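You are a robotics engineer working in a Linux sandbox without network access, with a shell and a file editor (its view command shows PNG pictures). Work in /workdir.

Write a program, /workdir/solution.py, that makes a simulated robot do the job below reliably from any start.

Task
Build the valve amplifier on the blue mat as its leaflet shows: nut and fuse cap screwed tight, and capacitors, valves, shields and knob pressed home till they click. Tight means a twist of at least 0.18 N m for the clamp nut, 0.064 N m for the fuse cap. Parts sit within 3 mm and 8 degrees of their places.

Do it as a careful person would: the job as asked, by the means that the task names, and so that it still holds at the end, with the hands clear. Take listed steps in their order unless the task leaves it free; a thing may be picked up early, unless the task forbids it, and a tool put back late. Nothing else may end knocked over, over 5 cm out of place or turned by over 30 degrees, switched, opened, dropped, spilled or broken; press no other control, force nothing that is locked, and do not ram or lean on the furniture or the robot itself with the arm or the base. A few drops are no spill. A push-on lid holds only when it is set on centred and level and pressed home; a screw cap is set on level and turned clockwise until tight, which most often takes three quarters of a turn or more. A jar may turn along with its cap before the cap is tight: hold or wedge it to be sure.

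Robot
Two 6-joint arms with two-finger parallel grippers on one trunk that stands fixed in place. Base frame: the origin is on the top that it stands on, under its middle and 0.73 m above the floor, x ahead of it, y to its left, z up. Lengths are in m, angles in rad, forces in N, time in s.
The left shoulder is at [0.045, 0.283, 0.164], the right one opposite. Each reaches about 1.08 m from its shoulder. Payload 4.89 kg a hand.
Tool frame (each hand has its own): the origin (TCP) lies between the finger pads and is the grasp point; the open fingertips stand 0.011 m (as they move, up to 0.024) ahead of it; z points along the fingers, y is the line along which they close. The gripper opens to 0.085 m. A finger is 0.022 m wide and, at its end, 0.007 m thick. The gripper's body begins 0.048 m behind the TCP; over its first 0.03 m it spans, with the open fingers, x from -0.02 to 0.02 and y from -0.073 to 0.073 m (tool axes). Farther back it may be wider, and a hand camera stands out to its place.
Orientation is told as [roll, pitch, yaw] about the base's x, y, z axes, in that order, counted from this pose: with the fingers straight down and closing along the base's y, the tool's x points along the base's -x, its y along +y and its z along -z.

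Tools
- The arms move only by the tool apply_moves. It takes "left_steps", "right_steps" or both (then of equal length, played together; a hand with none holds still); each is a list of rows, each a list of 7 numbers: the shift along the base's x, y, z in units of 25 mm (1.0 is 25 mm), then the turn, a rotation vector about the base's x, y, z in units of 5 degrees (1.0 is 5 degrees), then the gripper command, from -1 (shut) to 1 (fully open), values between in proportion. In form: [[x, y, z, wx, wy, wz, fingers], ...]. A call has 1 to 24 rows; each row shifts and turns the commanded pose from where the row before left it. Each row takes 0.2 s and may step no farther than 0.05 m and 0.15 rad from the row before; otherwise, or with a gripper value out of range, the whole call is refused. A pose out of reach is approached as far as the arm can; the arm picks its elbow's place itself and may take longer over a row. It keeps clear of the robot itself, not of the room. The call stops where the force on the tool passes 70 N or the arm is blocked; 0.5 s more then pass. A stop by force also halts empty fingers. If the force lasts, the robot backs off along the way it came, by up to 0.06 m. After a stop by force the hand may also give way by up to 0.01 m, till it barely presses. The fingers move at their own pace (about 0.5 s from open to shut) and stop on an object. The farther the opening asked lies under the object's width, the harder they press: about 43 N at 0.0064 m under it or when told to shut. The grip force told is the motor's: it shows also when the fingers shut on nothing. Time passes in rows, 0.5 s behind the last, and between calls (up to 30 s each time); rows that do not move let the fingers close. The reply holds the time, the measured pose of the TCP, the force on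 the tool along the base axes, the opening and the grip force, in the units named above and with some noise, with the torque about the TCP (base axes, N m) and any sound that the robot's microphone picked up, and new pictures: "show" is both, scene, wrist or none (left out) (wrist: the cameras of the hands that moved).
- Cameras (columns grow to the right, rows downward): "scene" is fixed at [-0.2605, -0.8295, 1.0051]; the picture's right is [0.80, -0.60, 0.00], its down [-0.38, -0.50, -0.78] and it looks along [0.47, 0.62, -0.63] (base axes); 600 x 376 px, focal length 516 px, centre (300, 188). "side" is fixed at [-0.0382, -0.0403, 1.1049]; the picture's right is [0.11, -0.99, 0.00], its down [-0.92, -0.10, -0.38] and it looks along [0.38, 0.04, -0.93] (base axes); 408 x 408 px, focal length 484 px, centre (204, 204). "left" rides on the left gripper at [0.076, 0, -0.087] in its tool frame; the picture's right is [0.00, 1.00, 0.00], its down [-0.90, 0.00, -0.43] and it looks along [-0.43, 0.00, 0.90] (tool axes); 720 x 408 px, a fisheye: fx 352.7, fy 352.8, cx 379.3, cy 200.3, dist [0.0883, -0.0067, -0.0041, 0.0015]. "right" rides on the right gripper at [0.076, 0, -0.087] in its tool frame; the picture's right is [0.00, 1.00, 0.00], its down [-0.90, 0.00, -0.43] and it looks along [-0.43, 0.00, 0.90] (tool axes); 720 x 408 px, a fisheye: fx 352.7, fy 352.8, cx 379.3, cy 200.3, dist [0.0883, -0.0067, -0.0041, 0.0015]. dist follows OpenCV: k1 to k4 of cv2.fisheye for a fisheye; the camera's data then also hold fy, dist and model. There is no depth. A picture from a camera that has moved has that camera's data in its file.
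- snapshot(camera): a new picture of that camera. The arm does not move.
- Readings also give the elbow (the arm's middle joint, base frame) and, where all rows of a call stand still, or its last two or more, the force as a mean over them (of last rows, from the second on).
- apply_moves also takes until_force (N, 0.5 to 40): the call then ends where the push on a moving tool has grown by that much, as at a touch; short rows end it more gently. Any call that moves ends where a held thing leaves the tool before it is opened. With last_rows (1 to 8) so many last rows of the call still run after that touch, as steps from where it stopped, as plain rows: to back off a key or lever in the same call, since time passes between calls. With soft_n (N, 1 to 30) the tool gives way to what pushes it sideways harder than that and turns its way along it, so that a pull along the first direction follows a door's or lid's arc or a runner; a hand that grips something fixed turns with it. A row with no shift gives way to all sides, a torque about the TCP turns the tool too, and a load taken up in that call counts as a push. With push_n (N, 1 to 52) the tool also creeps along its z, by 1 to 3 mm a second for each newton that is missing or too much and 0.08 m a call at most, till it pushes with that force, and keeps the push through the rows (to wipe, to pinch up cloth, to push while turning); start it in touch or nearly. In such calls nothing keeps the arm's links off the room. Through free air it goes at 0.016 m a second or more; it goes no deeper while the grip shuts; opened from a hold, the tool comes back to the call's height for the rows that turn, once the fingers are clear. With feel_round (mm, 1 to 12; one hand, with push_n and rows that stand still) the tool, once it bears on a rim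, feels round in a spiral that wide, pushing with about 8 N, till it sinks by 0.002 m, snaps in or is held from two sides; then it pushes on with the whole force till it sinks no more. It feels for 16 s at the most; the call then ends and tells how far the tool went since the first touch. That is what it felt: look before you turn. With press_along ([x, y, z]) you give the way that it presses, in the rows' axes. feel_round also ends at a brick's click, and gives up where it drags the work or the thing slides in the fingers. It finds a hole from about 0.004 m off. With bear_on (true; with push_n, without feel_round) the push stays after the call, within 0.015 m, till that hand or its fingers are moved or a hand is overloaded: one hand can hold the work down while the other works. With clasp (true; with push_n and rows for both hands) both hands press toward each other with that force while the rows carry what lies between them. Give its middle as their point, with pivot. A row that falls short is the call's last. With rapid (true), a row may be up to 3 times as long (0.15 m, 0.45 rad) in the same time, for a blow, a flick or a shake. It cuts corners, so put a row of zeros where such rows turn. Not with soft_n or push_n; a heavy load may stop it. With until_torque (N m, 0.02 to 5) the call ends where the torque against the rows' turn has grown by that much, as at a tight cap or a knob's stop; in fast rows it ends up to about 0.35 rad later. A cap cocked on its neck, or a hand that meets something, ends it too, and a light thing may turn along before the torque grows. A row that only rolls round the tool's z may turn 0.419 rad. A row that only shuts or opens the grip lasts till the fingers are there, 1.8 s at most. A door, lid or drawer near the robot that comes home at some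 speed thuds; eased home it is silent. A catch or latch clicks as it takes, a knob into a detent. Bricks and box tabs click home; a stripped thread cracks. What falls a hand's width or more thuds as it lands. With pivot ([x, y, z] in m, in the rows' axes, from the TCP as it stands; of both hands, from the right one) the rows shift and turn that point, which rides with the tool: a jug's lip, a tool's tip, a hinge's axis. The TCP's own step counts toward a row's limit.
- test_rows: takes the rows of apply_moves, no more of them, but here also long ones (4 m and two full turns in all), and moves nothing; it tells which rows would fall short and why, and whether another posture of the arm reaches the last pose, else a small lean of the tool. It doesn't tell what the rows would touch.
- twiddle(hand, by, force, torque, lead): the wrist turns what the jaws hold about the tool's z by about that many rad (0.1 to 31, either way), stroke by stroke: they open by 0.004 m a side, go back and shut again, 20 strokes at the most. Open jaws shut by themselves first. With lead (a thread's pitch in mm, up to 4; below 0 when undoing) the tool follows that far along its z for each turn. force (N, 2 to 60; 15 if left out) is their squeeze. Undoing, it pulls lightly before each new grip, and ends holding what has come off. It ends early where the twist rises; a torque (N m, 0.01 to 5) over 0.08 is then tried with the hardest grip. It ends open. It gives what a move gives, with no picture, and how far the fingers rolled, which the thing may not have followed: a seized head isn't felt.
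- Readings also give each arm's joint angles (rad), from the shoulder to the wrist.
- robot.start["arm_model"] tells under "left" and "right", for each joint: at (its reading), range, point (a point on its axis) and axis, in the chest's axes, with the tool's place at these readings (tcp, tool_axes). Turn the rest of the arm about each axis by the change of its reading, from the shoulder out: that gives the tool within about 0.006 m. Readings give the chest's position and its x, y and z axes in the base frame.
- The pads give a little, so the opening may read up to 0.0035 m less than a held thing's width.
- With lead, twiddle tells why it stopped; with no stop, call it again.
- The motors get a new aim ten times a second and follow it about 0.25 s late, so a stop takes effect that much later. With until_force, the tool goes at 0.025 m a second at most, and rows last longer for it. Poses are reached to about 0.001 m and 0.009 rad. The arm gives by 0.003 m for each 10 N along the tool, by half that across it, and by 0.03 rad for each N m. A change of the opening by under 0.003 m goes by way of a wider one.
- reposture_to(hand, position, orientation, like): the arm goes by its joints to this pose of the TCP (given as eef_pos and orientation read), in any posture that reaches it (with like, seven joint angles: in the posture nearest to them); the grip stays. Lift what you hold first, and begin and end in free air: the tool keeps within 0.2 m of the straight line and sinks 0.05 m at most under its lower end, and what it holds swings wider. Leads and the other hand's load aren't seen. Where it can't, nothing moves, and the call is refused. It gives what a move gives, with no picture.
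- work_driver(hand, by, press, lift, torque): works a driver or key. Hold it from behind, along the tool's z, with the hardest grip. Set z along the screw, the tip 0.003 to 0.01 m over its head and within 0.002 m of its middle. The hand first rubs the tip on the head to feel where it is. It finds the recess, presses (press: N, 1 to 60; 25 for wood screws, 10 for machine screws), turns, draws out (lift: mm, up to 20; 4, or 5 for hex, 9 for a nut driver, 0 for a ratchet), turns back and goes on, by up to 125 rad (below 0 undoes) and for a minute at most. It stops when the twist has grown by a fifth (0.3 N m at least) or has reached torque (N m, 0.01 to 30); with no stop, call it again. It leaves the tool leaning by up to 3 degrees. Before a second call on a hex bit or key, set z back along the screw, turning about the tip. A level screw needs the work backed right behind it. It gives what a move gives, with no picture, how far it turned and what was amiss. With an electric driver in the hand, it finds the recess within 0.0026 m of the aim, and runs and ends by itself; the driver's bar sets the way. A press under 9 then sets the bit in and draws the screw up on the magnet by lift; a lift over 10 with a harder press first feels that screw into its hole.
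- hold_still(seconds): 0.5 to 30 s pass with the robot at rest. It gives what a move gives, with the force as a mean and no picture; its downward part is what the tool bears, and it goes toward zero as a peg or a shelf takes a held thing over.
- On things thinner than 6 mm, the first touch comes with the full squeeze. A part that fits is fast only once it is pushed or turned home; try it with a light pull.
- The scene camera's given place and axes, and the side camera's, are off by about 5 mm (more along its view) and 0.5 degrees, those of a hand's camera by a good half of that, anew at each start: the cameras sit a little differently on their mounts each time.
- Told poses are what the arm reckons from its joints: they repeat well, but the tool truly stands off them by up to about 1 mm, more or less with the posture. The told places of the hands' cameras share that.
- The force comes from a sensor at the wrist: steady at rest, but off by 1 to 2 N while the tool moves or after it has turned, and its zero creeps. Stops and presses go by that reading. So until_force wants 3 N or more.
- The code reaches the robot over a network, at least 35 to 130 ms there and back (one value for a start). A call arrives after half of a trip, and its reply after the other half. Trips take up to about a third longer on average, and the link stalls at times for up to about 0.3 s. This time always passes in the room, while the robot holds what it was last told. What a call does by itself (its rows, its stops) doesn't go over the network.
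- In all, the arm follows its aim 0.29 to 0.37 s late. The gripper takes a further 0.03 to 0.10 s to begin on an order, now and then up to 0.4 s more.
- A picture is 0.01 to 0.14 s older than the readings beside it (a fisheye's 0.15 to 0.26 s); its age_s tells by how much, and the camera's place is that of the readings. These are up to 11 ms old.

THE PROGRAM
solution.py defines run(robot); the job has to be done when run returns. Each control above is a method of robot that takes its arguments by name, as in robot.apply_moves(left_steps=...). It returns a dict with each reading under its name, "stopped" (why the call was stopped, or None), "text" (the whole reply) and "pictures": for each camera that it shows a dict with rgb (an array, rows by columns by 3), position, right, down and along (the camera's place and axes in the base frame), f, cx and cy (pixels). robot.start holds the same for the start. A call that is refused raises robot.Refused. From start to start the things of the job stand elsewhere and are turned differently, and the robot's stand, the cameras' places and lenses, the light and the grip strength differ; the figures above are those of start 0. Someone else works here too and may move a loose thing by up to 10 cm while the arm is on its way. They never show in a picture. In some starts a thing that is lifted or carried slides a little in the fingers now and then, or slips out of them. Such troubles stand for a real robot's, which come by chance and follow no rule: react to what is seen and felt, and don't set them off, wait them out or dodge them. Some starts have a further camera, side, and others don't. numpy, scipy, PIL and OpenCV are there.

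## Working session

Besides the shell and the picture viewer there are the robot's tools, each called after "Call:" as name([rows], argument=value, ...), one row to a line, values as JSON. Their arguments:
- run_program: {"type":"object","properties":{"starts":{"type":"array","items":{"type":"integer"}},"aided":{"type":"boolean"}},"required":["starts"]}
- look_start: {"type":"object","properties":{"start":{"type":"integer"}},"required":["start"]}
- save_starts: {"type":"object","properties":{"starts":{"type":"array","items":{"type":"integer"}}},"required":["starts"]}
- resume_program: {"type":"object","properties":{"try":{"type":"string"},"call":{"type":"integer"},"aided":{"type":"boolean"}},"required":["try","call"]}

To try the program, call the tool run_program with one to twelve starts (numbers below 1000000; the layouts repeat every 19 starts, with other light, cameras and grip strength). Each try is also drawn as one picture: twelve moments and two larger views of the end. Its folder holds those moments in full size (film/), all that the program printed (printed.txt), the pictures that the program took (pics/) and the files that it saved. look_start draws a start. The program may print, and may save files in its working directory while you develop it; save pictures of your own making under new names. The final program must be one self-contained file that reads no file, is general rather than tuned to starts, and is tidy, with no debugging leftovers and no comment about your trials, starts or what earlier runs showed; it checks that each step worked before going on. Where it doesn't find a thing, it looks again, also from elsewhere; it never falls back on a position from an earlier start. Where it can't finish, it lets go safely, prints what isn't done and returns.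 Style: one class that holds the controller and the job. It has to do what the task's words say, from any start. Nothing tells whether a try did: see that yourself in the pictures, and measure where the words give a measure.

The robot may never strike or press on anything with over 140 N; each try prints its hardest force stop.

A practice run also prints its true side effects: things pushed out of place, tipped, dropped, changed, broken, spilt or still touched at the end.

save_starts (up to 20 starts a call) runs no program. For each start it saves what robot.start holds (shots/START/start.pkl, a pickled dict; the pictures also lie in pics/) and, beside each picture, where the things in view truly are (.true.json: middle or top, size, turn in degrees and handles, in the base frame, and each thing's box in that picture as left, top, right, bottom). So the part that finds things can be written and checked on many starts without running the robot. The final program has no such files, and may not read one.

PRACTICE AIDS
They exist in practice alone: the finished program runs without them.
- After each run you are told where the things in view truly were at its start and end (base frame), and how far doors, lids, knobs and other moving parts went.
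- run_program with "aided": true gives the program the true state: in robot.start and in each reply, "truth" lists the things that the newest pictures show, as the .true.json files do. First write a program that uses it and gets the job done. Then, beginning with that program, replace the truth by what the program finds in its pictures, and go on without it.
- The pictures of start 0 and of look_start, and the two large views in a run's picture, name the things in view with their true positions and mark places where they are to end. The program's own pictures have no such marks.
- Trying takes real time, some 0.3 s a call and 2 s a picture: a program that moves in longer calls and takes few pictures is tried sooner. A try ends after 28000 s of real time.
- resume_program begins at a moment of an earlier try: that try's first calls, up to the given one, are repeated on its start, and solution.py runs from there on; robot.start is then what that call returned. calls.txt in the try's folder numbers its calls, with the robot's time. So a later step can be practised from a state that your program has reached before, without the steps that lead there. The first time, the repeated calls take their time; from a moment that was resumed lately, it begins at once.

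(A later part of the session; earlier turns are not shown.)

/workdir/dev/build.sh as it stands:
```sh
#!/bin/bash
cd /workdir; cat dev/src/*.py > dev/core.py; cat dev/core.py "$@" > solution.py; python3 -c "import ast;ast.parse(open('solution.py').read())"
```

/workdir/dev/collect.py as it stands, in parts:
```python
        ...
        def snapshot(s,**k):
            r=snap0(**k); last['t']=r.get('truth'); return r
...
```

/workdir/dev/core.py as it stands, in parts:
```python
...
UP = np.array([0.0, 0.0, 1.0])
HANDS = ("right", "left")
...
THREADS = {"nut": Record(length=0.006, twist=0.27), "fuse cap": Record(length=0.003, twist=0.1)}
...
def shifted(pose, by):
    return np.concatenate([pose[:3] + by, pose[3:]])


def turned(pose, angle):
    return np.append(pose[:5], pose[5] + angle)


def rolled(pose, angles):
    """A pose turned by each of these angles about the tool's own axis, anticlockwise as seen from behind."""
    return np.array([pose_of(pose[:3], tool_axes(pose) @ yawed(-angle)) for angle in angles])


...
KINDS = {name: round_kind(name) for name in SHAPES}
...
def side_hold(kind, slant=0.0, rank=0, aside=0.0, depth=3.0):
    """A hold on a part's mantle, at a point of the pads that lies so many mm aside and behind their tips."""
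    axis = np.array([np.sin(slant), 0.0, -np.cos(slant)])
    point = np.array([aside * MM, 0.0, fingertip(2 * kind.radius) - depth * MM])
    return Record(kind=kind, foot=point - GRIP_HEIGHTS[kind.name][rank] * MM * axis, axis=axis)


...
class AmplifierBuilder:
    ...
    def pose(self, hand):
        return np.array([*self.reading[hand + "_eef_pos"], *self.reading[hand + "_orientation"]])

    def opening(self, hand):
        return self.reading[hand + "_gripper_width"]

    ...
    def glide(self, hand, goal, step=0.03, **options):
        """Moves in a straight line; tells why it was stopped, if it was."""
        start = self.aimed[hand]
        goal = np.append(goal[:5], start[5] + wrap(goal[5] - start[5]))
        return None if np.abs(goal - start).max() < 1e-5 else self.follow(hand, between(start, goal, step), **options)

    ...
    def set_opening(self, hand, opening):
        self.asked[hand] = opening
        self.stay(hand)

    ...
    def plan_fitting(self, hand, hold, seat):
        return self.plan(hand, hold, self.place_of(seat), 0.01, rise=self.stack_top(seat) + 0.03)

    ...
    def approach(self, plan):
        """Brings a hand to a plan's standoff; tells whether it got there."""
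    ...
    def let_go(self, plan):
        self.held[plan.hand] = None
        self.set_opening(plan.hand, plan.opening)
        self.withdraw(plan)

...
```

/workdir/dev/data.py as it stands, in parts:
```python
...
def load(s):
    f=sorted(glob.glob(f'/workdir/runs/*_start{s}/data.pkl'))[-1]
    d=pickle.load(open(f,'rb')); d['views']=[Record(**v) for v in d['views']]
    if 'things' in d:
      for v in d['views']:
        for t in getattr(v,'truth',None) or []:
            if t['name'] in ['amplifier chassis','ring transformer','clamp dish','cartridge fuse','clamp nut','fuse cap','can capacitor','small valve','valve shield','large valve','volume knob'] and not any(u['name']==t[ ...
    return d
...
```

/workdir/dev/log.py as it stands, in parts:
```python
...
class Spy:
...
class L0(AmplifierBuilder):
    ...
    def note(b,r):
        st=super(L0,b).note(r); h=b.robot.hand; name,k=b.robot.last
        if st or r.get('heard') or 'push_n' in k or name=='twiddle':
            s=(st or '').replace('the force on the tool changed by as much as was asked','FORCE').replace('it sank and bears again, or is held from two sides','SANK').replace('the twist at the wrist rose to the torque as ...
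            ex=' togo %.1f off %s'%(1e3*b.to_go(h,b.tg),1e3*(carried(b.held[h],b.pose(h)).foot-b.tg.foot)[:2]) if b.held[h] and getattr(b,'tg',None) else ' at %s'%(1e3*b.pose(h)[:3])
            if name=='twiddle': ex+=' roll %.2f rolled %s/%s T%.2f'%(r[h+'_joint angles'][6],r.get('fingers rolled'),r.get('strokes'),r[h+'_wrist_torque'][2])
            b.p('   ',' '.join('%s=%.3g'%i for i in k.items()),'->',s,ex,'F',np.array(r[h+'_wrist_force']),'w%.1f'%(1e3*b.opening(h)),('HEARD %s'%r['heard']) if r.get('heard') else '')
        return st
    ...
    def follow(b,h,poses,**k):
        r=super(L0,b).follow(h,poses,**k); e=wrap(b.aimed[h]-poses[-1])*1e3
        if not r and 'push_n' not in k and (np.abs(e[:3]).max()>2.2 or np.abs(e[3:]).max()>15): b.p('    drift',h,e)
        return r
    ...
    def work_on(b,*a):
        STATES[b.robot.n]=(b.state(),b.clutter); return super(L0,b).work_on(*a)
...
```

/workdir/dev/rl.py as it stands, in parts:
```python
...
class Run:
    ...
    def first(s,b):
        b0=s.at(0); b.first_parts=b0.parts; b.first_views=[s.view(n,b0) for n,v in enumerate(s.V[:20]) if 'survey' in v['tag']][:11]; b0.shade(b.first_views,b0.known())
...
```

Call:
resume_program(try="024_start104", call=493, aided=true)

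```text
start 104: the program ran to its end; ended at 1223 s after 11 calls; force stops 0; side effects: va shield1 is still touched; picture: runs/025_start104/film.png
truly, at the start (base frame, m): amplifier chassis middle [0.241, -0.005, 0.046], turned -90.0 degrees; ring transformer middle [0.094, 0.258, 0.014], turned 137.0 degrees; clamp dish middle [0.283, 0.21, 0.007], turned -54.0 degrees; cartridge fuse middle [0.381, -0.115, 0.022], turned -90.0 degrees; clamp nut middle [0.337, 0.111, 0.012], turned 107.0 degrees; fuse cap middle [0.469, -0.303, 0.015], turned 132.0 degrees; can capacitor middle [0.274, -0.193, 0.023], turned -40.0 degrees; can capacitor middle [0.086, -0.007, 0.021], turned -18.0 degrees; small valve middle [0.163, -0.207, 0.028], turned -112.0 degrees; small valve middle [0.212, -0.318, 0.012], turned 178.0 degrees; valve shield middle [0.16, -0.292, 0.023], turned 159.0 degrees; valve shield middle [0.139, -0.019, 0.023], turned 88.0 degrees; large valve middle [0.374, -0.172, 0.039], turned 178.0 degrees; large valve middle [0.363, 0.308, 0.037], turned -43.0 degrees; volume knob middle [0.429, -0.23, 0.011], turned 74.0 degrees; keypad leaflet middle [0.58, -0.57, 0.133], turned -90.0 degrees
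truly, at the end (base frame, m): amplifier chassis middle [0.241, -0.005, 0.046], turned -90.0 degrees; ring transformer middle [0.27, -0.017, 0.061], turned 95.0 degrees; clamp dish middle [0.271, -0.016, 0.079], turned -60.0 degrees; clamp nut middle [0.271, -0.017, 0.088], turned 53.0 degrees; fuse cap middle [0.276, -0.105, 0.07], turned 173.0 degrees; can capacitor middle [0.279, 0.105, 0.068], turned -21.0 degrees; can capacitor middle [0.279, 0.057, 0.068], turned 33.0 degrees; small valve middle [0.208, 0.045, 0.073], turned -130.0 degrees; small valve middle [0.208, -0.055, 0.073], turned -142.0 degrees; valve shield middle [0.16, -0.292, 0.023], turned 159.0 degrees; valve shield middle [0.208, 0.045, 0.069], turned 32.0 degrees; large valve middle [0.374, -0.172, 0.039], turned 178.0 degrees; large valve middle [0.363, 0.308, 0.037], turned -43.0 degrees; volume knob middle [0.429, -0.23, 0.011], turned 74.0 degrees; amplifier leaflet middle [0.584, 0.023, 0.133], turned -88.0 degrees; brass nut middle [0.191, -0.34, 0.009], turned -90.0 degrees
start [208.6  44.8 100.9] [-0.2 -0.2  0.1]  [('small', array([208.,  45.,  73.]), 0), ('valve', array([208.,  45.,  78.]), 0)]
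f3 True [208.4  44.8  92.4] [-0.6  0.  -0.3]  [('small', array([208.,  45.,  73.]), 0), ('valve', array([208.,  45.,  69.]), 0)]
f6 True [208.4  44.7  92.4] [0.5 0.5 0.5]  [('small', array([208.,  45.,  73.]), 0), ('valve', array([208.,  45.,  69.]), 0)]
f10 True [208.4  44.7  92.4] [ 0.3 -0.5  0.5]  [('small', array([208.,  45.,  73.]), 0), ('valve', array([208.,  45.,  69.]), 0)]
f14 True [208.4  44.7  92.3] [0.1 0.4 1.1]  [('small', array([208.,  45.,  73.]), 0), ('valve', array([208.,  45.,  69.]), 0)]
f19 False [208.9  43.8  83.4] [ 0.6 -0.3 14.3]  [('small', array([208.,  45.,  73.]), 0), ('valve', array([208.,  45.,  69.]), 0)]
```

Call:
resume_program(try="024_start113", call=359, aided=true)

```text
start 113: the program ran to its end; ended at 944 s after 11 calls; force stops 0; side effects: va base is still touched; va shield1 is still touched; picture: runs/026_start113/film.png
truly, at the start (base frame, m): amplifier chassis middle [0.291, 0.045, 0.046], turned -90.0 degrees; ring transformer middle [0.113, 0.046, 0.014], turned -21.0 degrees; clamp dish middle [0.359, 0.311, 0.007], turned 73.0 degrees; cartridge fuse middle [0.431, -0.065, 0.022], turned -90.0 degrees; clamp nut middle [0.49, 0.243, 0.012], turned 49.0 degrees; fuse cap middle [0.486, -0.208, 0.015], turned -105.0 degrees; can capacitor middle [0.328, -0.241, 0.023], turned -135.0 degrees; can capacitor middle [0.065, -0.165, 0.021], turned 91.0 degrees; small valve middle [0.37, 0.397, 0.026], turned 147.0 degrees; small valve middle [0.424, 0.273, 0.028], turned -68.0 degrees; valve shield middle [0.07, -0.076, 0.022], turned 50.0 degrees; valve shield middle [0.344, -0.138, 0.024], turned -153.0 degrees; large valve middle [0.417, -0.152, 0.039], turned 65.0 degrees; large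 valve middle [0.127, -0.048, 0.037], turned -16.0 degrees; volume knob middle [0.387, 0.037, 0.011], turned 79.0 degrees; key switch middle [0.471, -0.29, 0.011], turned -90.0 degrees
truly, at the end (base frame, m): amplifier chassis middle [0.291, 0.045, 0.046], turned -90.0 degrees; ring transformer middle [0.321, 0.032, 0.061], turned -32.0 degrees; clamp dish middle [0.321, 0.034, 0.079], turned 12.0 degrees; cartridge fuse middle [0.326, -0.055, 0.063], turned -91.0 degrees; clamp nut middle [0.321, 0.033, 0.088], turned -26.0 degrees; fuse cap middle [0.326, -0.055, 0.07], turned -154.0 degrees; can capacitor middle [0.329, 0.107, 0.068], turned -166.0 degrees; can capacitor middle [0.329, 0.155, 0.068], turned 127.0 degrees; small valve middle [0.258, -0.005, 0.073], turned 32.0 degrees; small valve middle [0.258, 0.095, 0.073], turned -72.0 degrees; valve shield middle [0.07, -0.076, 0.022], turned 50.0 degrees; valve shield middle [0.258, 0.095, 0.069], turned -128.0 degrees; large valve middle [0.417, -0.152, 0.039], turned 65.0 degrees; large valve middle [0.127, -0.048, 0.037], turned -16.0 degrees; volume knob middle [0.387, 0.037, 0.011], turned 79.0 degrees; amplifier leaflet middle [0.633, 0.007, 0.133], turned -90.0 degrees
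start [258.1  94.1 102.3] [ 0.3  0.7 -0.1]  [('small', array([258.,  95.,  73.]), 0), ('valve', array([257.,  95.,  78.]), 0)]
f3 True [258.4  94.8  93.1] [ 0.2 -0.6  0.8]  [('small', array([258.,  95.,  73.]), 0), ('valve', array([258.,  95.,  69.]), 0)]
f6 True [258.4  94.7  93.1] [-0.2  0.3  0.7]  [('small', array([258.,  95.,  73.]), 0), ('valve', array([258.,  95.,  69.]), 0)]
f10 True [258.5  94.7  93. ] [0.3 0.  0.1]  [('small', array([258.,  95.,  73.]), 0), ('valve', array([258.,  95.,  69.]), 0)]
f14 False [259.2  94.3  83.3] [0.  0.8 9.9]  [('small', array([258.,  95.,  73.]), 0), ('valve', array([258.,  95.,  69.]), 0)]
f19 False [259.9  93.7  70.8] [-0.9  1.4 16.5]  [('small', array([258.,  95.,  73.]), 0), ('valve', array([258.,  95.,  69.]), 0)]
```

```bash
cd /workdir/dev; cat > e7.py <<'EOF'


def resumed(robot,run,call):
    d=pickle.load(open('/workdir/runs/%s/log.pkl'%run,'rb'))
    robot.start['arm_model']=d['start']['arm_model']
    b=L0(Spy(robot)); st,cl=d['states'][max(k for k in d['states'] if k<=call)]; aimed=b.aimed; vars(b).update(pickle.loads(st)); b.clutter=cl; b.aimed=aimed
    for p in b.parts+b.seats+b.first_parts+b.examined: p.kind=KINDS[p.kind.name]
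    return b
def pull(b,seat,force=6):
    plans=[p for p in (b.plan_fitting(h,side_hold(seat.kind),seat) for h in HANDS) if p]
    plan=min(plans,key=lambda p:p.risk+0.3*(b.parked[p.hand] is not None)); h=plan.hand; b.asked[h]=plan.opening; b.approach(plan); b.glide(h,plan.pose,0.004,until_force=4); b.heard=''
    b.set_opening(h,0.0); z=b.pose(h)[2]; st=b.glide(h,shifted(b.aimed[h],0.008*UP),0.0006,until_force=force)
    print('pull',seat.fixture,'stopped',bool(st),'rose %.1f'%(1e3*(b.pose(h)[2]-z)),b.heard,b.reading[h+'_wrist_force']); b.heard=''
    if not st: b.glide(h,shifted(b.aimed[h],-0.014*UP),0.0006,until_force=10); print(' pressed back',b.heard)
    b.let_go(plan)
def run(robot):
    b=resumed(robot,'024_start104',503); S=[s for s in b.seats if s.kind.name=='shield']
    pull(b,S[0]); b.work_on(KINDS['shield'],0); print([s.done for s in S]); pull(b,S[0]); pull(b,S[1])
EOF
cd ..; dev/build.sh dev/log.py dev/e7.py
```

```text
(no output)
```

Call:
resume_program(try="024_start104", call=503)

```text
start 104: the program ran to its end; ended at 1432 s after 106 calls; force stops 0; side effects: none; picture: runs/027_start104/film.png
truly, at the start (base frame, m): amplifier chassis middle [0.241, -0.005, 0.046], turned -90.0 degrees; ring transformer middle [0.094, 0.258, 0.014], turned 137.0 degrees; clamp dish middle [0.283, 0.21, 0.007], turned -54.0 degrees; cartridge fuse middle [0.381, -0.115, 0.022], turned -90.0 degrees; clamp nut middle [0.337, 0.111, 0.012], turned 107.0 degrees; fuse cap middle [0.469, -0.303, 0.015], turned 132.0 degrees; can capacitor middle [0.274, -0.193, 0.023], turned -40.0 degrees; can capacitor middle [0.086, -0.007, 0.021], turned -18.0 degrees; small valve middle [0.163, -0.207, 0.028], turned -112.0 degrees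; small valve middle [0.212, -0.318, 0.012], turned 178.0 degrees; valve shield middle [0.16, -0.292, 0.023], turned 159.0 degrees; valve shield middle [0.139, -0.019, 0.023], turned 88.0 degrees; large valve middle [0.374, -0.172, 0.039], turned 178.0 degrees; large valve middle [0.363, 0.308, 0.037], turned -43.0 degrees; volume knob middle [0.429, -0.23, 0.011], turned 74.0 degrees; keypad leaflet middle [0.58, -0.57, 0.133], turned -90.0 degrees
truly, at the end (base frame, m): amplifier chassis middle [0.241, -0.005, 0.046], turned -90.0 degrees; ring transformer middle [0.27, -0.017, 0.061], turned 95.0 degrees; clamp dish middle [0.271, -0.016, 0.079], turned -60.0 degrees; clamp nut middle [0.271, -0.017, 0.088], turned 53.0 degrees; fuse cap middle [0.275, -0.105, 0.07], turned 173.0 degrees; can capacitor middle [0.279, 0.105, 0.068], turned -21.0 degrees; can capacitor middle [0.279, 0.057, 0.068], turned 33.0 degrees; small valve middle [0.208, 0.045, 0.073], turned -130.0 degrees; small valve middle [0.208, -0.055, 0.073], turned -142.0 degrees; valve shield middle [0.208, -0.055, 0.07], turned 167.0 degrees; valve shield middle [0.208, 0.045, 0.069], turned 32.0 degrees; large valve middle [0.374, -0.172, 0.039], turned 178.0 degrees; large valve middle [0.363, 0.308, 0.037], turned -43.0 degrees; volume knob middle [0.429, -0.23, 0.011], turned 74.0 degrees; brass nut middle [0.191, -0.34, 0.009], turned -90.0 degrees; radio module middle [0.256, -0.34, 0.009], turned -90.0 degrees
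pull ('shield', -50, -33, 0) stopped False rose 7.6 pop [0.9, 0.0, -1.0]
 pressed back snap
[True, True]
pull ('shield', -50, -33, 0) stopped True rose 0.1  [-0.7, -1.1, -0.4]
pull ('shield', 50, -33, 0) stopped True rose 0.9 pop [0.0, -0.8, 1.6]
```

```bash
cd /workdir
grep -h "until_force=19" runs/02[0-4]*/log.txt | grep snap | cut -c1-150; for s in 113 104 102; do grep -B4 -E "INSTALLED \('(nut|fuse cap)" runs/024_start$s/log.txt | cut -c1-260; done; cd dev; python3 - <<'EOF'
from rl import *
R=Run(113)
T=[c for c in R.d['trace'] if c['name']=='twiddle']
for c in T[:1]+T[-2:]: print(c['n'],{k:v for k,v in c['r'].items() if not k.startswith(('left','right','chest','truth'))})
print(set(str(c['r']['stopped']) for c in T))
EOF
```

```text
167 448     by=3.1 torque=0.27 lead=1 ->   togo 0.8 off [-0.3  0.1] roll -1.54 rolled 3.107/2 T-0.03 F [-0.8  3.7 -2. ] w40.8 
169 464     by=3.1 torque=0.27 lead=1 ->   togo -0.5 off [-0.1  0.8] roll -1.54 rolled 3.107/2 T-0.04 F [-1.1  3.4 -2.1] w40.8 
171 482     by=3.1 torque=0.27 lead=1 -> TORQUE  togo 0.2 off [0.  0.8] roll 1.51 rolled 0.0/2 T0.05 F [ 1.5 -5.   1.7] w40.8 
173 495     by=3.1 torque=0.27 lead=1 -> TORQUE  togo 0.1 off [0.  0.6] roll 1.51 rolled 0.0/2 T0.02 F [ 1.7 -4.9  1.4] w40.3 
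175 497   INSTALLED ('nut', 12, 30, 31)
--
228 645     by=3.1 torque=0.1 lead=1 ->   togo 0.7 off [0.1 0.7] roll -1.55 rolled 3.107/2 T-0.03 F [-0.7  2.3 -1.1] w32.0 
230 659     by=3.1 torque=0.1 lead=1 ->   togo 0.3 off [0.2 1. ] roll -1.54 rolled 3.107/2 T-0.03 F [-0.8  2.3 -0.7] w32.0 
232 676     by=3.1 torque=0.1 lead=1 -> TORQUE  togo 0.7 off [-1.   0.6] roll 1.35 rolled 0.14/2 T0.06 F [ 1.7 -5.5  1.7] w32.0 
234 688     by=3.1 torque=0.1 lead=1 -> TORQUE  togo -0.2 off [-0.4  0.5] roll 1.51 rolled 0.017/2 T0.02 F [ 2.1 -6.3  2.4] w32.0 
236 691   INSTALLED ('fuse cap', 100, 35, 10.3)
223 575     by=3.1 torque=0.27 lead=1 ->   togo 0.9 off [ 0.2 -0.7] roll 1.55 rolled 3.107/2 T-0.06 F [ 0.2 -2.1 -3.5] w41.2 
225 589     by=3.1 torque=0.27 lead=1 ->   togo 0.8 off [ 0.4 -1.2] roll 1.55 rolled 3.107/2 T-0.05 F [ 0.5 -2.3 -2.9] w40.8 
227 609     by=3.1 torque=0.27 lead=1 -> TORQUE  togo -0.1 off [-0.2 -0.9] roll 0.46 rolled 1.449/3 T0.00 F [ 0.  -0.8 -1.1] w40.4 
229 625     by=3.1 torque=0.27 lead=1 -> TORQUE  togo 0.5 off [ 0.1 -1.1] roll -1.45 rolled 0.017/2 T0.04 F [-0.2  0.7  2.3] w40.4 
231 628   INSTALLED ('nut', 12, 30, 31)
--
304 811     by=3.1 torque=0.1 lead=1 ->   togo -0.2 off [-0.2 -1.4] roll 1.54 rolled 3.107/2 T-0.02 F [ 0.6 -1.5 -3.7] w32.0 
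306 825     by=3.1 torque=0.1 lead=1 ->   togo 0.9 off [-0.4 -1.6] roll 1.53 rolled 3.107/2 T-0.04 F [ 0.2 -1.4 -3.9] w32.0 
308 842     by=3.1 torque=0.1 lead=1 -> TORQUE  togo -0.0 off [-1.2 -0.2] roll -1.37 rolled 0.017/2 T0.06 F [0.5 2.5 1.9] w32.0 
310 855     by=3.1 torque=0.1 lead=1 -> TORQUE  togo -0.2 off [-1.1 -1. ] roll -1.43 rolled 0.017/2 T0.05 F [1.  2.8 2. ] w32.0 
312 858   INSTALLED ('fuse cap', 100, 35, 10.3)
198 526     by=3.1 torque=0.27 lead=1 ->   togo 0.9 off [-0.6  0.1] roll 1.51 rolled 3.107/2 T0.11 F [-0.5  1.   6.1] w40.8 
200 540     by=3.1 torque=0.27 lead=1 ->   togo -0.0 off [-0.1 -0. ] roll 1.51 rolled 3.107/2 T0.10 F [-0.4  1.1  5.9] w40.8 
202 560     by=3.1 torque=0.27 lead=1 -> TORQUE  togo 0.1 off [-0.2  0. ] roll -1.39 rolled 0.803/2 T-0.07 F [-0.6 -0.3 -3.9] w40.0 
204 573     by=3.1 torque=0.27 lead=1 -> TORQUE  togo 0.0 off [-0.6  0.5] roll -1.40 rolled 0.0/2 T-0.07 F [ 0.1  0.1 -3.4] w40.0 
206 576   INSTALLED ('nut', 12, 30, 31)
--
279 764     by=3.1 torque=0.1 lead=1 ->   togo 1.1 off [-0.2 -0.9] roll 1.50 rolled 3.107/2 T0.09 F [0.  0.8 5.3] w31.6 
281 778     by=3.1 torque=0.1 lead=1 ->   togo 0.2 off [-0.5 -0.6] roll 1.50 rolled 3.107/2 T0.07 F [-0.2  1.   5.7] w31.6 
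283 795     by=3.1 torque=0.1 lead=1 -> TORQUE  togo 0.5 off [-0.8 -0.5] roll -1.40 rolled 0.157/2 T-0.11 F [-0.3 -0.2 -4.2] w31.6 
285 807     by=3.1 torque=0.1 lead=1 -> TORQUE  togo 0.4 off [-0.7 -0.4] roll -1.56 rolled 0.017/2 T-0.12 F [ 0.2 -0.6 -5.1] w31.6 
287 810   INSTALLED ('fuse cap', 100, 35, 10.3)
145 {'stopped': None, 'clock': 291.3, 'fingers rolled': 3.107, 'strokes': 2}
232 {'stopped': 'the twist at the wrist rose to the torque asked for', 'clock': 675.8, 'fingers rolled': 0.14, 'strokes': 2}
234 {'stopped': 'the twist at the wrist rose to the torque asked for', 'clock': 688.0, 'fingers rolled': 0.017, 'strokes': 2}
{'None', 'the twist at the wrist rose to the torque asked for'}
```

```bash
cd /workdir/dev; python3 - <<'EOF'
s=open('e7.py').read()
open('res.py','w').write(s[:s.index('def run(robot)')])
open('e7.py','w').write('''
def twist(b,seat,true,way,n):
    plans=[p for p in (b.plan_fitting(h,side_hold(seat.kind),seat) for h in HANDS) if p]
    plan=min(plans,key=lambda p:p.risk+0.3*(b.parked[p.hand] is not None)); h=plan.hand; b.asked[h]=plan.opening; b.approach(plan); b.glide(h,plan.pose,0.004,until_force=4); b.heard=''
    for way in way:
        b.set_opening(h,0.0); out=[]
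        for k in range(n):
            if k: b.glide(h,turned(b.aimed[h],way*np.radians(1 if k<5 else 3)))
            b.note(b.robot.hold_still(seconds=0.5)); t=b.reading[h+'_wrist_torque'][2]; t0=t0 if k else t
            r=b.robot.snapshot(camera=h); T=[x for x in r['truth'] if x['name']==true]
            out.append('%.1f:%.3f:%s'%(np.degrees(b.pose(h)[5]),t-t0,T and [v for k_,v in T[0].items() if 'turn' in k_ or 'yaw' in k_][0]))
            if abs(t-t0)>1.45*THREADS[seat.kind.name].twist: break
        print(true,way,' '.join(out),b.heard); b.set_opening(h,plan.opening)
    b.let_go(plan)
def run(robot):
    b=resumed(robot,'024_start113',236)
    twist(b,b.seats[4],'fuse cap',(1,-1),9); twist(b,b.seats[2],'clamp nut',(1,-1),9)
''')
EOF
cd ..; dev/build.sh dev/log.py dev/res.py dev/e7.py
```

```text
(no output)
```

Call:
resume_program(try="024_start113", call=236, aided=true)

```text
start 113: the program ran to its end; ended at 791 s after 122 calls; force stops 0; side effects: none; picture: runs/028_start113/film.png
truly, at the start (base frame, m): amplifier chassis middle [0.291, 0.045, 0.046], turned -90.0 degrees; ring transformer middle [0.113, 0.046, 0.014], turned -21.0 degrees; clamp dish middle [0.359, 0.311, 0.007], turned 73.0 degrees; cartridge fuse middle [0.431, -0.065, 0.022], turned -90.0 degrees; clamp nut middle [0.49, 0.243, 0.012], turned 49.0 degrees; fuse cap middle [0.486, -0.208, 0.015], turned -105.0 degrees; can capacitor middle [0.328, -0.241, 0.023], turned -135.0 degrees; can capacitor middle [0.065, -0.165, 0.021], turned 91.0 degrees; small valve middle [0.37, 0.397, 0.026], turned 147.0 degrees; small valve middle [0.424, 0.273, 0.028], turned -68.0 degrees; valve shield middle [0.07, -0.076, 0.022], turned 50.0 degrees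; valve shield middle [0.344, -0.138, 0.024], turned -153.0 degrees; large valve middle [0.417, -0.152, 0.039], turned 65.0 degrees; large valve middle [0.127, -0.048, 0.037], turned -16.0 degrees; volume knob middle [0.387, 0.037, 0.011], turned 79.0 degrees; key switch middle [0.471, -0.29, 0.011], turned -90.0 degrees
truly, at the end (base frame, m): amplifier chassis middle [0.291, 0.045, 0.046], turned -90.0 degrees; ring transformer middle [0.321, 0.032, 0.061], turned -32.0 degrees; clamp dish middle [0.321, 0.034, 0.079], turned 13.0 degrees; cartridge fuse middle [0.326, -0.055, 0.063], turned -91.0 degrees; clamp nut middle [0.321, 0.033, 0.088], turned -24.0 degrees; fuse cap middle [0.326, -0.055, 0.07], turned -156.0 degrees; can capacitor middle [0.328, -0.241, 0.023], turned -135.0 degrees; can capacitor middle [0.065, -0.165, 0.021], turned 91.0 degrees; small valve middle [0.37, 0.397, 0.026], turned 147.0 degrees; small valve middle [0.424, 0.273, 0.028], turned -68.0 degrees; valve shield middle [0.07, -0.076, 0.022], turned 50.0 degrees; valve shield middle [0.344, -0.138, 0.024], turned -153.0 degrees; large valve middle [0.417, -0.152, 0.039], turned 65.0 degrees; large valve middle [0.127, -0.048, 0.037], turned -16.0 degrees; volume knob middle [0.387, 0.037, 0.011], turned 79.0 degrees; amplifier leaflet middle [0.633, 0.007, 0.133], turned -90.0 degrees
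fuse cap 1 -65.1:0.000:-154.0 -64.6:-0.090:-154.0 -63.5:-0.090:-153.0 -62.6:-0.020:-152.0 -61.4:0.010:-151.0 -58.7:-0.030:-149.0 -55.7:-0.020:-146.0 -52.4:0.000:-144.0 -49.4:-0.040:-141.0 
fuse cap -1 -49.4:0.000:-141.0 -50.3:0.050:-142.0 -51.2:0.080:-143.0 -52.1:0.070:-143.0 -53.3:0.080:-145.0 -56.2:0.080:-148.0 -59.1:0.090:-150.0 -62.1:0.090:-153.0 -65.2:0.000:-156.0 
clamp nut 1 -35.3:0.000:-26.0 -34.5:-0.030:-26.0 -33.4:-0.050:-25.0 -32.4:-0.040:-25.0 -31.5:-0.010:-24.0 -28.3:0.000:-24.0 -25.3:-0.030:-23.0 -22.2:0.050:-23.0 -19.3:0.010:-23.0 
clamp nut -1 -19.2:0.000:-23.0 -20.1:0.030:-23.0 -20.9:0.040:-23.0 -22.0:0.070:-23.0 -22.8:0.100:-23.0 -26.0:0.040:-24.0 -28.9:0.050:-24.0 -31.9:0.000:-24.0 -35.1:-0.070:-24.0
```

```bash
cd /workdir/dev; cat > e7.py <<'EOF'

def twist(b,seat,true,torques,slow):
    plans=[p for p in (b.plan_fitting(h,side_hold(seat.kind),seat) for h in HANDS) if p]
    plan=min(plans,key=lambda p:p.risk+0.3*(b.parked[p.hand] is not None)); h=plan.hand; b.asked[h]=plan.opening; b.approach(plan); b.glide(h,plan.pose,0.004,until_force=4); b.heard=''
    def turn():
        r=b.robot.snapshot(camera=h); return [[v for k_,v in x.items() if 'turn' in k_ or 'yaw' in k_][0] for x in r['truth'] if x['name'] in (true,'amplifier chassis')]
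    print(true,turn())
    for t in slow:
        b.set_opening(h,0.0); y=b.pose(h)[5]
        st=b.follow(h,rolled(b.aimed[h],np.linspace(0,-0.5,25)),until_torque=t)
        print('  slow',t,bool(st),'%.1f deg'%np.degrees(b.pose(h)[5]-y),b.reading[h+'_wrist_torque'][2],'w%.1f'%(b.opening(h)*1e3),turn(),b.heard); b.set_opening(h,plan.opening); b.glide(h,plan.pose)
    for t in torques:
        st=b.note(b.robot.twiddle(hand=h,by=1.0,torque=t,lead=1)); b.aimed[h]=b.pose(h)
        print('  ',t,st,b.reading['fingers rolled'],b.reading['strokes'],turn(),b.heard); b.glide(h,plan.pose)
        if b.heard: break
    b.let_go(plan)
def run(robot):
    b=resumed(robot,'024_start113',236) if robot.start['clock']<700 else resumed(robot,'024_start102',287)
    twist(b,b.seats[4],'fuse cap',(0.1,0.13,0.16,0.2,0.3,0.5,1),(0.08,)); twist(b,b.seats[2],'clamp nut',(0.27,0.33,0.4,0.5,0.7,1,2),(0.12,0.2))
EOF
cd ..; dev/build.sh dev/log.py dev/res.py dev/e7.py
```

```text
(no output)
```

Call:
resume_program(try="024_start113", call=236, aided=true)

```text
start 113: the program ran to its end; ended at 889 s after 69 calls; force stops 0; side effects: none; picture: runs/029_start113/film.png
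truly, at the start (base frame, m): amplifier chassis middle [0.291, 0.045, 0.046], turned -90.0 degrees; ring transformer middle [0.113, 0.046, 0.014], turned -21.0 degrees; clamp dish middle [0.359, 0.311, 0.007], turned 73.0 degrees; cartridge fuse middle [0.431, -0.065, 0.022], turned -90.0 degrees; clamp nut middle [0.49, 0.243, 0.012], turned 49.0 degrees; fuse cap middle [0.486, -0.208, 0.015], turned -105.0 degrees; can capacitor middle [0.328, -0.241, 0.023], turned -135.0 degrees; can capacitor middle [0.065, -0.165, 0.021], turned 91.0 degrees; small valve middle [0.37, 0.397, 0.026], turned 147.0 degrees; small valve middle [0.424, 0.273, 0.028], turned -68.0 degrees; valve shield middle [0.07, -0.076, 0.022], turned 50.0 degrees; valve shield middle [0.344, -0.138, 0.024], turned -153.0 degrees; large valve middle [0.417, -0.152, 0.039], turned 65.0 degrees; large valve middle [0.127, -0.048, 0.037], turned -16.0 degrees; volume knob middle [0.387, 0.037, 0.011], turned 79.0 degrees; key switch middle [0.471, -0.29, 0.011], turned -90.0 degrees
truly, at the end (base frame, m): amplifier chassis middle [0.291, 0.045, 0.046], turned -90.0 degrees; ring transformer middle [0.321, 0.032, 0.061], turned -32.0 degrees; clamp dish middle [0.322, 0.034, 0.079], turned 12.0 degrees; clamp nut middle [0.321, 0.033, 0.088], turned -30.0 degrees; fuse cap middle [0.326, -0.055, 0.07], turned -157.0 degrees; can capacitor middle [0.328, -0.241, 0.023], turned -135.0 degrees; can capacitor middle [0.065, -0.165, 0.021], turned 91.0 degrees; small valve middle [0.37, 0.397, 0.026], turned 147.0 degrees; small valve middle [0.424, 0.273, 0.028], turned -68.0 degrees; valve shield middle [0.07, -0.076, 0.022], turned 50.0 degrees; valve shield middle [0.344, -0.138, 0.024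], turned -153.0 degrees; large valve middle [0.417, -0.152, 0.039], turned 65.0 degrees; large valve middle [0.127, -0.048, 0.037], turned -16.0 degrees; volume knob middle [0.387, 0.037, 0.011], turned 79.0 degrees; amplifier leaflet middle [0.633, 0.007, 0.133], turned -90.0 degrees; radio module middle [0.306, -0.29, 0.009], turned -90.0 degrees
fuse cap [-90.0, -154.0]
  slow 0.08 True -0.8 deg -0.15 w20.8 [-90.0, -155.0] 
   0.1 the twist at the wrist rose to the torque asked for 0.105 2 [-90.0, -152.0] 
   0.13 the twist at the wrist rose to the torque asked for 0.279 2 [-90.0, -157.0] 
   0.16 the twist at the wrist rose to the torque asked for 0.262 2 [-90.0, -157.0] 
   0.2 None 0.995 2 [-90.0, -157.0] 
   0.3 None 0.995 1 [-90.0, -157.0] 
   0.5 None 0.995 1 [-90.0, -157.0] 
   1 None 0.995 1 [-90.0, -157.0] 
clamp nut [-90.0, -26.0]
  slow 0.12 True -5.3 deg -0.12 w26.0 [-90.0, -26.0] 
  slow 0.2 True -4.4 deg -0.11 w26.0 [-90.0, -26.0] 
   0.27 None 0.995 2 [-90.0, -27.0] 
   0.33 None 0.995 1 [-90.0, -28.0] 
   0.4 None 0.995 1 [-90.0, -29.0] 
   0.5 None 0.995 1 [-90.0, -29.0] 
   0.7 None 0.995 1 [-90.0, -30.0] 
   1 None 0.995 1 [-90.0, -30.0] 
   2 None 0.995 1 [-90.0, -30.0]
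```

Call:
resume_program(try="024_start102", call=287, aided=true)

```text
start 102: the program ran to its end; ended at 1012 s after 68 calls; force stops 0; side effects: none; picture: runs/030_start102/film.png
truly, at the start (base frame, m): amplifier chassis middle [0.241, -0.005, 0.046], turned -90.0 degrees; ring transformer middle [0.154, 0.329, 0.014], turned 20.0 degrees; clamp dish middle [0.291, 0.187, 0.007], turned -21.0 degrees; cartridge fuse middle [0.381, -0.115, 0.022], turned -90.0 degrees; clamp nut middle [0.386, 0.182, 0.012], turned 12.0 degrees; fuse cap middle [0.041, -0.066, 0.013], turned 155.0 degrees; can capacitor middle [0.302, -0.242, 0.023], turned 77.0 degrees; can capacitor middle [0.231, -0.203, 0.023], turned 147.0 degrees; small valve middle [0.334, -0.276, 0.012], turned -18.0 degrees; small valve middle [0.408, -0.219, 0.028], turned 105.0 degrees; valve shield middle [-0.014, -0.108, 0.022], turned 130.0 degrees; valve shield middle [0.292, -0.183, 0.024], turned 113.0 degrees; large valve middle [0.191, 0.226, 0.039], turned 169.0 degrees; large valve middle [0.099, 0.028, 0.037], turned 89.0 degrees; volume knob middle [0.341, -0.031, 0.011], turned -2.0 degrees; key switch middle [0.421, -0.34, 0.011], turned -90.0 degrees
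truly, at the end (base frame, m): amplifier chassis middle [0.241, -0.005, 0.046], turned -90.0 degrees; ring transformer middle [0.271, -0.017, 0.061], turned -79.0 degrees; clamp dish middle [0.271, -0.017, 0.079], turned -31.0 degrees; cartridge fuse middle [0.275, -0.106, 0.063], turned -96.0 degrees; clamp nut middle [0.271, -0.018, 0.088], turned -93.0 degrees; fuse cap middle [0.275, -0.106, 0.07], turned 167.0 degrees; can capacitor middle [0.302, -0.242, 0.023], turned 77.0 degrees; can capacitor middle [0.231, -0.203, 0.023], turned 147.0 degrees; small valve middle [0.334, -0.276, 0.012], turned -18.0 degrees; small valve middle [0.408, -0.219, 0.028], turned 105.0 degrees; valve shield middle [-0.014, -0.108, 0.022], turned 130.0 degrees; valve shield middle [0.292, -0.183, 0.024], turned 113.0 degrees; large valve middle [0.191, 0.226, 0.039], turned 169.0 degrees; large valve middle [0.099, 0.028, 0.037], turned 89.0 degrees; volume knob middle [0.341, -0.031, 0.011], turned -2.0 degrees; amplifier leaflet middle [0.578, 0.016, 0.133], turned -90.0 degrees
fuse cap [-90.0, 170.0]
  slow 0.08 True -1.1 deg -0.14 w20.8 [-90.0, 169.0] 
   0.1 the twist at the wrist rose to the torque asked for 0.017 2 [-90.0, 170.0] 
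   0.13 the twist at the wrist rose to the torque asked for 0.017 2 [-90.0, 167.0] 
   0.16 the twist at the wrist rose to the torque asked for 0.017 2 [-90.0, 170.0] 
   0.2 the twist at the wrist rose to the torque asked for 0.122 2 [-90.0, 171.0] 
   0.3 the twist at the wrist rose to the torque asked for 0.227 2 [-90.0, 170.0] 
   0.5 None 0.995 1 [-90.0, 167.0] 
   1 None 0.995 1 [-90.0, 167.0] 
clamp nut [-90.0, -41.0]
  slow 0.12 True -0.5 deg -0.1 w26.8 [-90.0, -41.0] 
  slow 0.2 True -0.5 deg -0.17 w26.8 [-90.0, -42.0] 
   0.27 the twist at the wrist rose to the torque asked for 0.0 2 [-90.0, -50.0] 
   0.33 the twist at the wrist rose to the torque asked for 0.0 2 [-90.0, -69.0] 
   0.4 the twist at the wrist rose to the torque asked for 0.0 2 [-90.0, -72.0] 
   0.5 the twist at the wrist rose to the torque asked for 0.262 2 [-90.0, -77.0] 
   0.7 None 0.995 1 [-90.0, -90.0] 
   1 None 0.995 1 [-90.0, -92.0] 
   2 None 0.995 1 [-90.0, -93.0]
```

```bash
cd /workdir/dev; cat > e7.py <<'EOF'

def twist(b,seat,true,slow):
    plans=[p for p in (b.plan_fitting(h,side_hold(seat.kind),seat) for h in HANDS) if p]
    plan=min(plans,key=lambda p:p.risk+0.3*(b.parked[p.hand] is not None)); h=plan.hand; b.asked[h]=plan.opening; b.approach(plan); b.glide(h,plan.pose,0.004,until_force=4); b.heard=''
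    def turn():
        r=b.robot.snapshot(camera=h); return [[v for k_,v in x.items() if 'turn' in k_ or 'yaw' in k_][0] for x in r['truth'] if x['name'] in (true,)][0]
    def go(way,t):
        b.set_opening(h,0.0); y=b.pose(h)[5]
        st=b.follow(h,rolled(b.aimed[h],np.linspace(0,way,25)),until_torque=t)
        o='%.2f%s %.0f>%.0f'%(t,'S' if st else '-',np.degrees(b.pose(h)[5]-y),turn()); b.set_opening(h,plan.opening); b.glide(h,plan.pose); return st,o
    print(true,turn())
    print(' undo',[go(0.4,t)[1] for t in (0.1,0.14,0.18,0.22,0.26,0.6,0.6,0.6)])
    out=[]
    for t in slow:
        for k in range(8):
            st,o=go(-0.4,t); out.append(o)
            if st or t>0.2 and k: break
    print(' do',out); b.let_go(plan)
def run(robot):
    b=resumed(robot,'024_start113',236) if robot.start['clock']<700 else resumed(robot,'024_start102',287)
    twist(b,b.seats[2],'clamp nut',(0.09,0.12,0.12,0.15,0.15,0.18,0.18,0.21,0.21,0.24,0.24,0.27,0.27,0.3,0.33,0.36))
EOF
cd ..; dev/build.sh dev/log.py dev/res.py dev/e7.py
```

```text
(no output)
```

Call:
resume_program(try="024_start113", call=236, aided=true)

```text
start 113: the program ran to its end; ended at 912 s after 141 calls; force stops 0; side effects: none; picture: runs/031_start113/film.png
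truly, at the start (base frame, m): amplifier chassis middle [0.291, 0.045, 0.046], turned -90.0 degrees; ring transformer middle [0.113, 0.046, 0.014], turned -21.0 degrees; clamp dish middle [0.359, 0.311, 0.007], turned 73.0 degrees; cartridge fuse middle [0.431, -0.065, 0.022], turned -90.0 degrees; clamp nut middle [0.49, 0.243, 0.012], turned 49.0 degrees; fuse cap middle [0.486, -0.208, 0.015], turned -105.0 degrees; can capacitor middle [0.328, -0.241, 0.023], turned -135.0 degrees; can capacitor middle [0.065, -0.165, 0.021], turned 91.0 degrees; small valve middle [0.37, 0.397, 0.026], turned 147.0 degrees; small valve middle [0.424, 0.273, 0.028], turned -68.0 degrees; valve shield middle [0.07, -0.076, 0.022], turned 50.0 degrees; valve shield middle [0.344, -0.138, 0.024], turned -153.0 degrees; large valve middle [0.417, -0.152, 0.039], turned 65.0 degrees; large valve middle [0.127, -0.048, 0.037], turned -16.0 degrees; volume knob middle [0.387, 0.037, 0.011], turned 79.0 degrees; key switch middle [0.471, -0.29, 0.011], turned -90.0 degrees
truly, at the end (base frame, m): amplifier chassis middle [0.291, 0.045, 0.046], turned -90.0 degrees; ring transformer middle [0.322, 0.033, 0.061], turned -32.0 degrees; clamp dish middle [0.322, 0.034, 0.079], turned 10.0 degrees; clamp nut middle [0.321, 0.033, 0.088], turned -29.0 degrees; fuse cap middle [0.327, -0.055, 0.07], turned -154.0 degrees; can capacitor middle [0.328, -0.241, 0.023], turned -135.0 degrees; can capacitor middle [0.065, -0.165, 0.021], turned 91.0 degrees; small valve middle [0.37, 0.397, 0.026], turned 147.0 degrees; small valve middle [0.424, 0.273, 0.028], turned -68.0 degrees; valve shield middle [0.07, -0.076, 0.022], turned 50.0 degrees; valve shield middle [0.344, -0.138, 0.024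], turned -153.0 degrees; large valve middle [0.417, -0.152, 0.039], turned 65.0 degrees; large valve middle [0.127, -0.048, 0.037], turned -16.0 degrees; volume knob middle [0.387, 0.037, 0.011], turned 79.0 degrees; amplifier leaflet middle [0.633, 0.007, 0.133], turned -90.0 degrees; radio module middle [0.306, -0.29, 0.009], turned -90.0 degrees
clamp nut -26.0
 undo ['0.10S 0>-26', '0.14S 0>-26', '0.18S 0>-26', '0.22S 1>-26', '0.26S 1>-25', '0.60- 23>-3', '0.60- 23>19', '0.60- 23>41']
 do ['0.09S -20>21', '0.12S -5>17', '0.12S -7>8', '0.15S -2>7', '0.15S -1>7', '0.18S -2>6', '0.18S -5>3', '0.21S -12>-2', '0.21S -13>-3', '0.24S -19>-8', '0.24S -22>-11', '0.27- -22>-12', '0.27- -23>-14', '0.27- -23>-16', '0.27- -23>-19', '0.30S -5>-23', '0.33S -8>-25', '0.36- -22>-27', '0.36- -22>-29']
```

Call:
resume_program(try="024_start102", call=287, aided=true)

```text
start 102: the program ran to its end; ended at 1003 s after 135 calls; force stops 0; side effects: none; picture: runs/032_start102/film.png
truly, at the start (base frame, m): amplifier chassis middle [0.241, -0.005, 0.046], turned -90.0 degrees; ring transformer middle [0.154, 0.329, 0.014], turned 20.0 degrees; clamp dish middle [0.291, 0.187, 0.007], turned -21.0 degrees; cartridge fuse middle [0.381, -0.115, 0.022], turned -90.0 degrees; clamp nut middle [0.386, 0.182, 0.012], turned 12.0 degrees; fuse cap middle [0.041, -0.066, 0.013], turned 155.0 degrees; can capacitor middle [0.302, -0.242, 0.023], turned 77.0 degrees; can capacitor middle [0.231, -0.203, 0.023], turned 147.0 degrees; small valve middle [0.334, -0.276, 0.012], turned -18.0 degrees; small valve middle [0.408, -0.219, 0.028], turned 105.0 degrees; valve shield middle [-0.014, -0.108, 0.022], turned 130.0 degrees; valve shield middle [0.292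, -0.183, 0.024], turned 113.0 degrees; large valve middle [0.191, 0.226, 0.039], turned 169.0 degrees; large valve middle [0.099, 0.028, 0.037], turned 89.0 degrees; volume knob middle [0.341, -0.031, 0.011], turned -2.0 degrees; key switch middle [0.421, -0.34, 0.011], turned -90.0 degrees
truly, at the end (base frame, m): amplifier chassis middle [0.241, -0.005, 0.046], turned -90.0 degrees; ring transformer middle [0.271, -0.017, 0.061], turned -79.0 degrees; clamp dish middle [0.272, -0.017, 0.079], turned -31.0 degrees; clamp nut middle [0.271, -0.017, 0.088], turned -49.0 degrees; fuse cap middle [0.276, -0.105, 0.07], turned 170.0 degrees; can capacitor middle [0.302, -0.242, 0.023], turned 77.0 degrees; can capacitor middle [0.231, -0.203, 0.023], turned 147.0 degrees; small valve middle [0.334, -0.276, 0.012], turned -18.0 degrees; small valve middle [0.408, -0.219, 0.028], turned 105.0 degrees; valve shield middle [-0.014, -0.108, 0.022], turned 130.0 degrees; valve shield middle [0.292, -0.183, 0.024], turned 113.0 degrees; large valve middle [0.191, 0.226, 0.039], turned 169.0 degrees; large valve middle [0.099, 0.028, 0.037], turned 89.0 degrees; volume knob middle [0.341, -0.031, 0.011], turned -2.0 degrees; amplifier leaflet middle [0.578, 0.016, 0.133], turned -90.0 degrees; radio module middle [0.256, -0.34, 0.009], turned -90.0 degrees
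clamp nut -41.0
 undo ['0.10S 1>-40', '0.14S 1>-39', '0.18S 1>-39', '0.22S 1>-38', '0.26- 23>-15', '0.60- 22>7', '0.60- 23>30', '0.60- 23>53']
 do ['0.09- -23>31', '0.09- -23>9', '0.09S -14>-6', '0.12S -2>-7', '0.12S -1>-9', '0.15S -6>-15', '0.15S -1>-16', '0.18S -5>-21', '0.18S -1>-22', '0.21S -13>-35', '0.21S -1>-35', '0.24S -1>-35', '0.24S -1>-35', '0.27S -10>-36', '0.27S -11>-37', '0.30S -15>-41', '0.33S -2>-44', '0.36S -6>-49']
```

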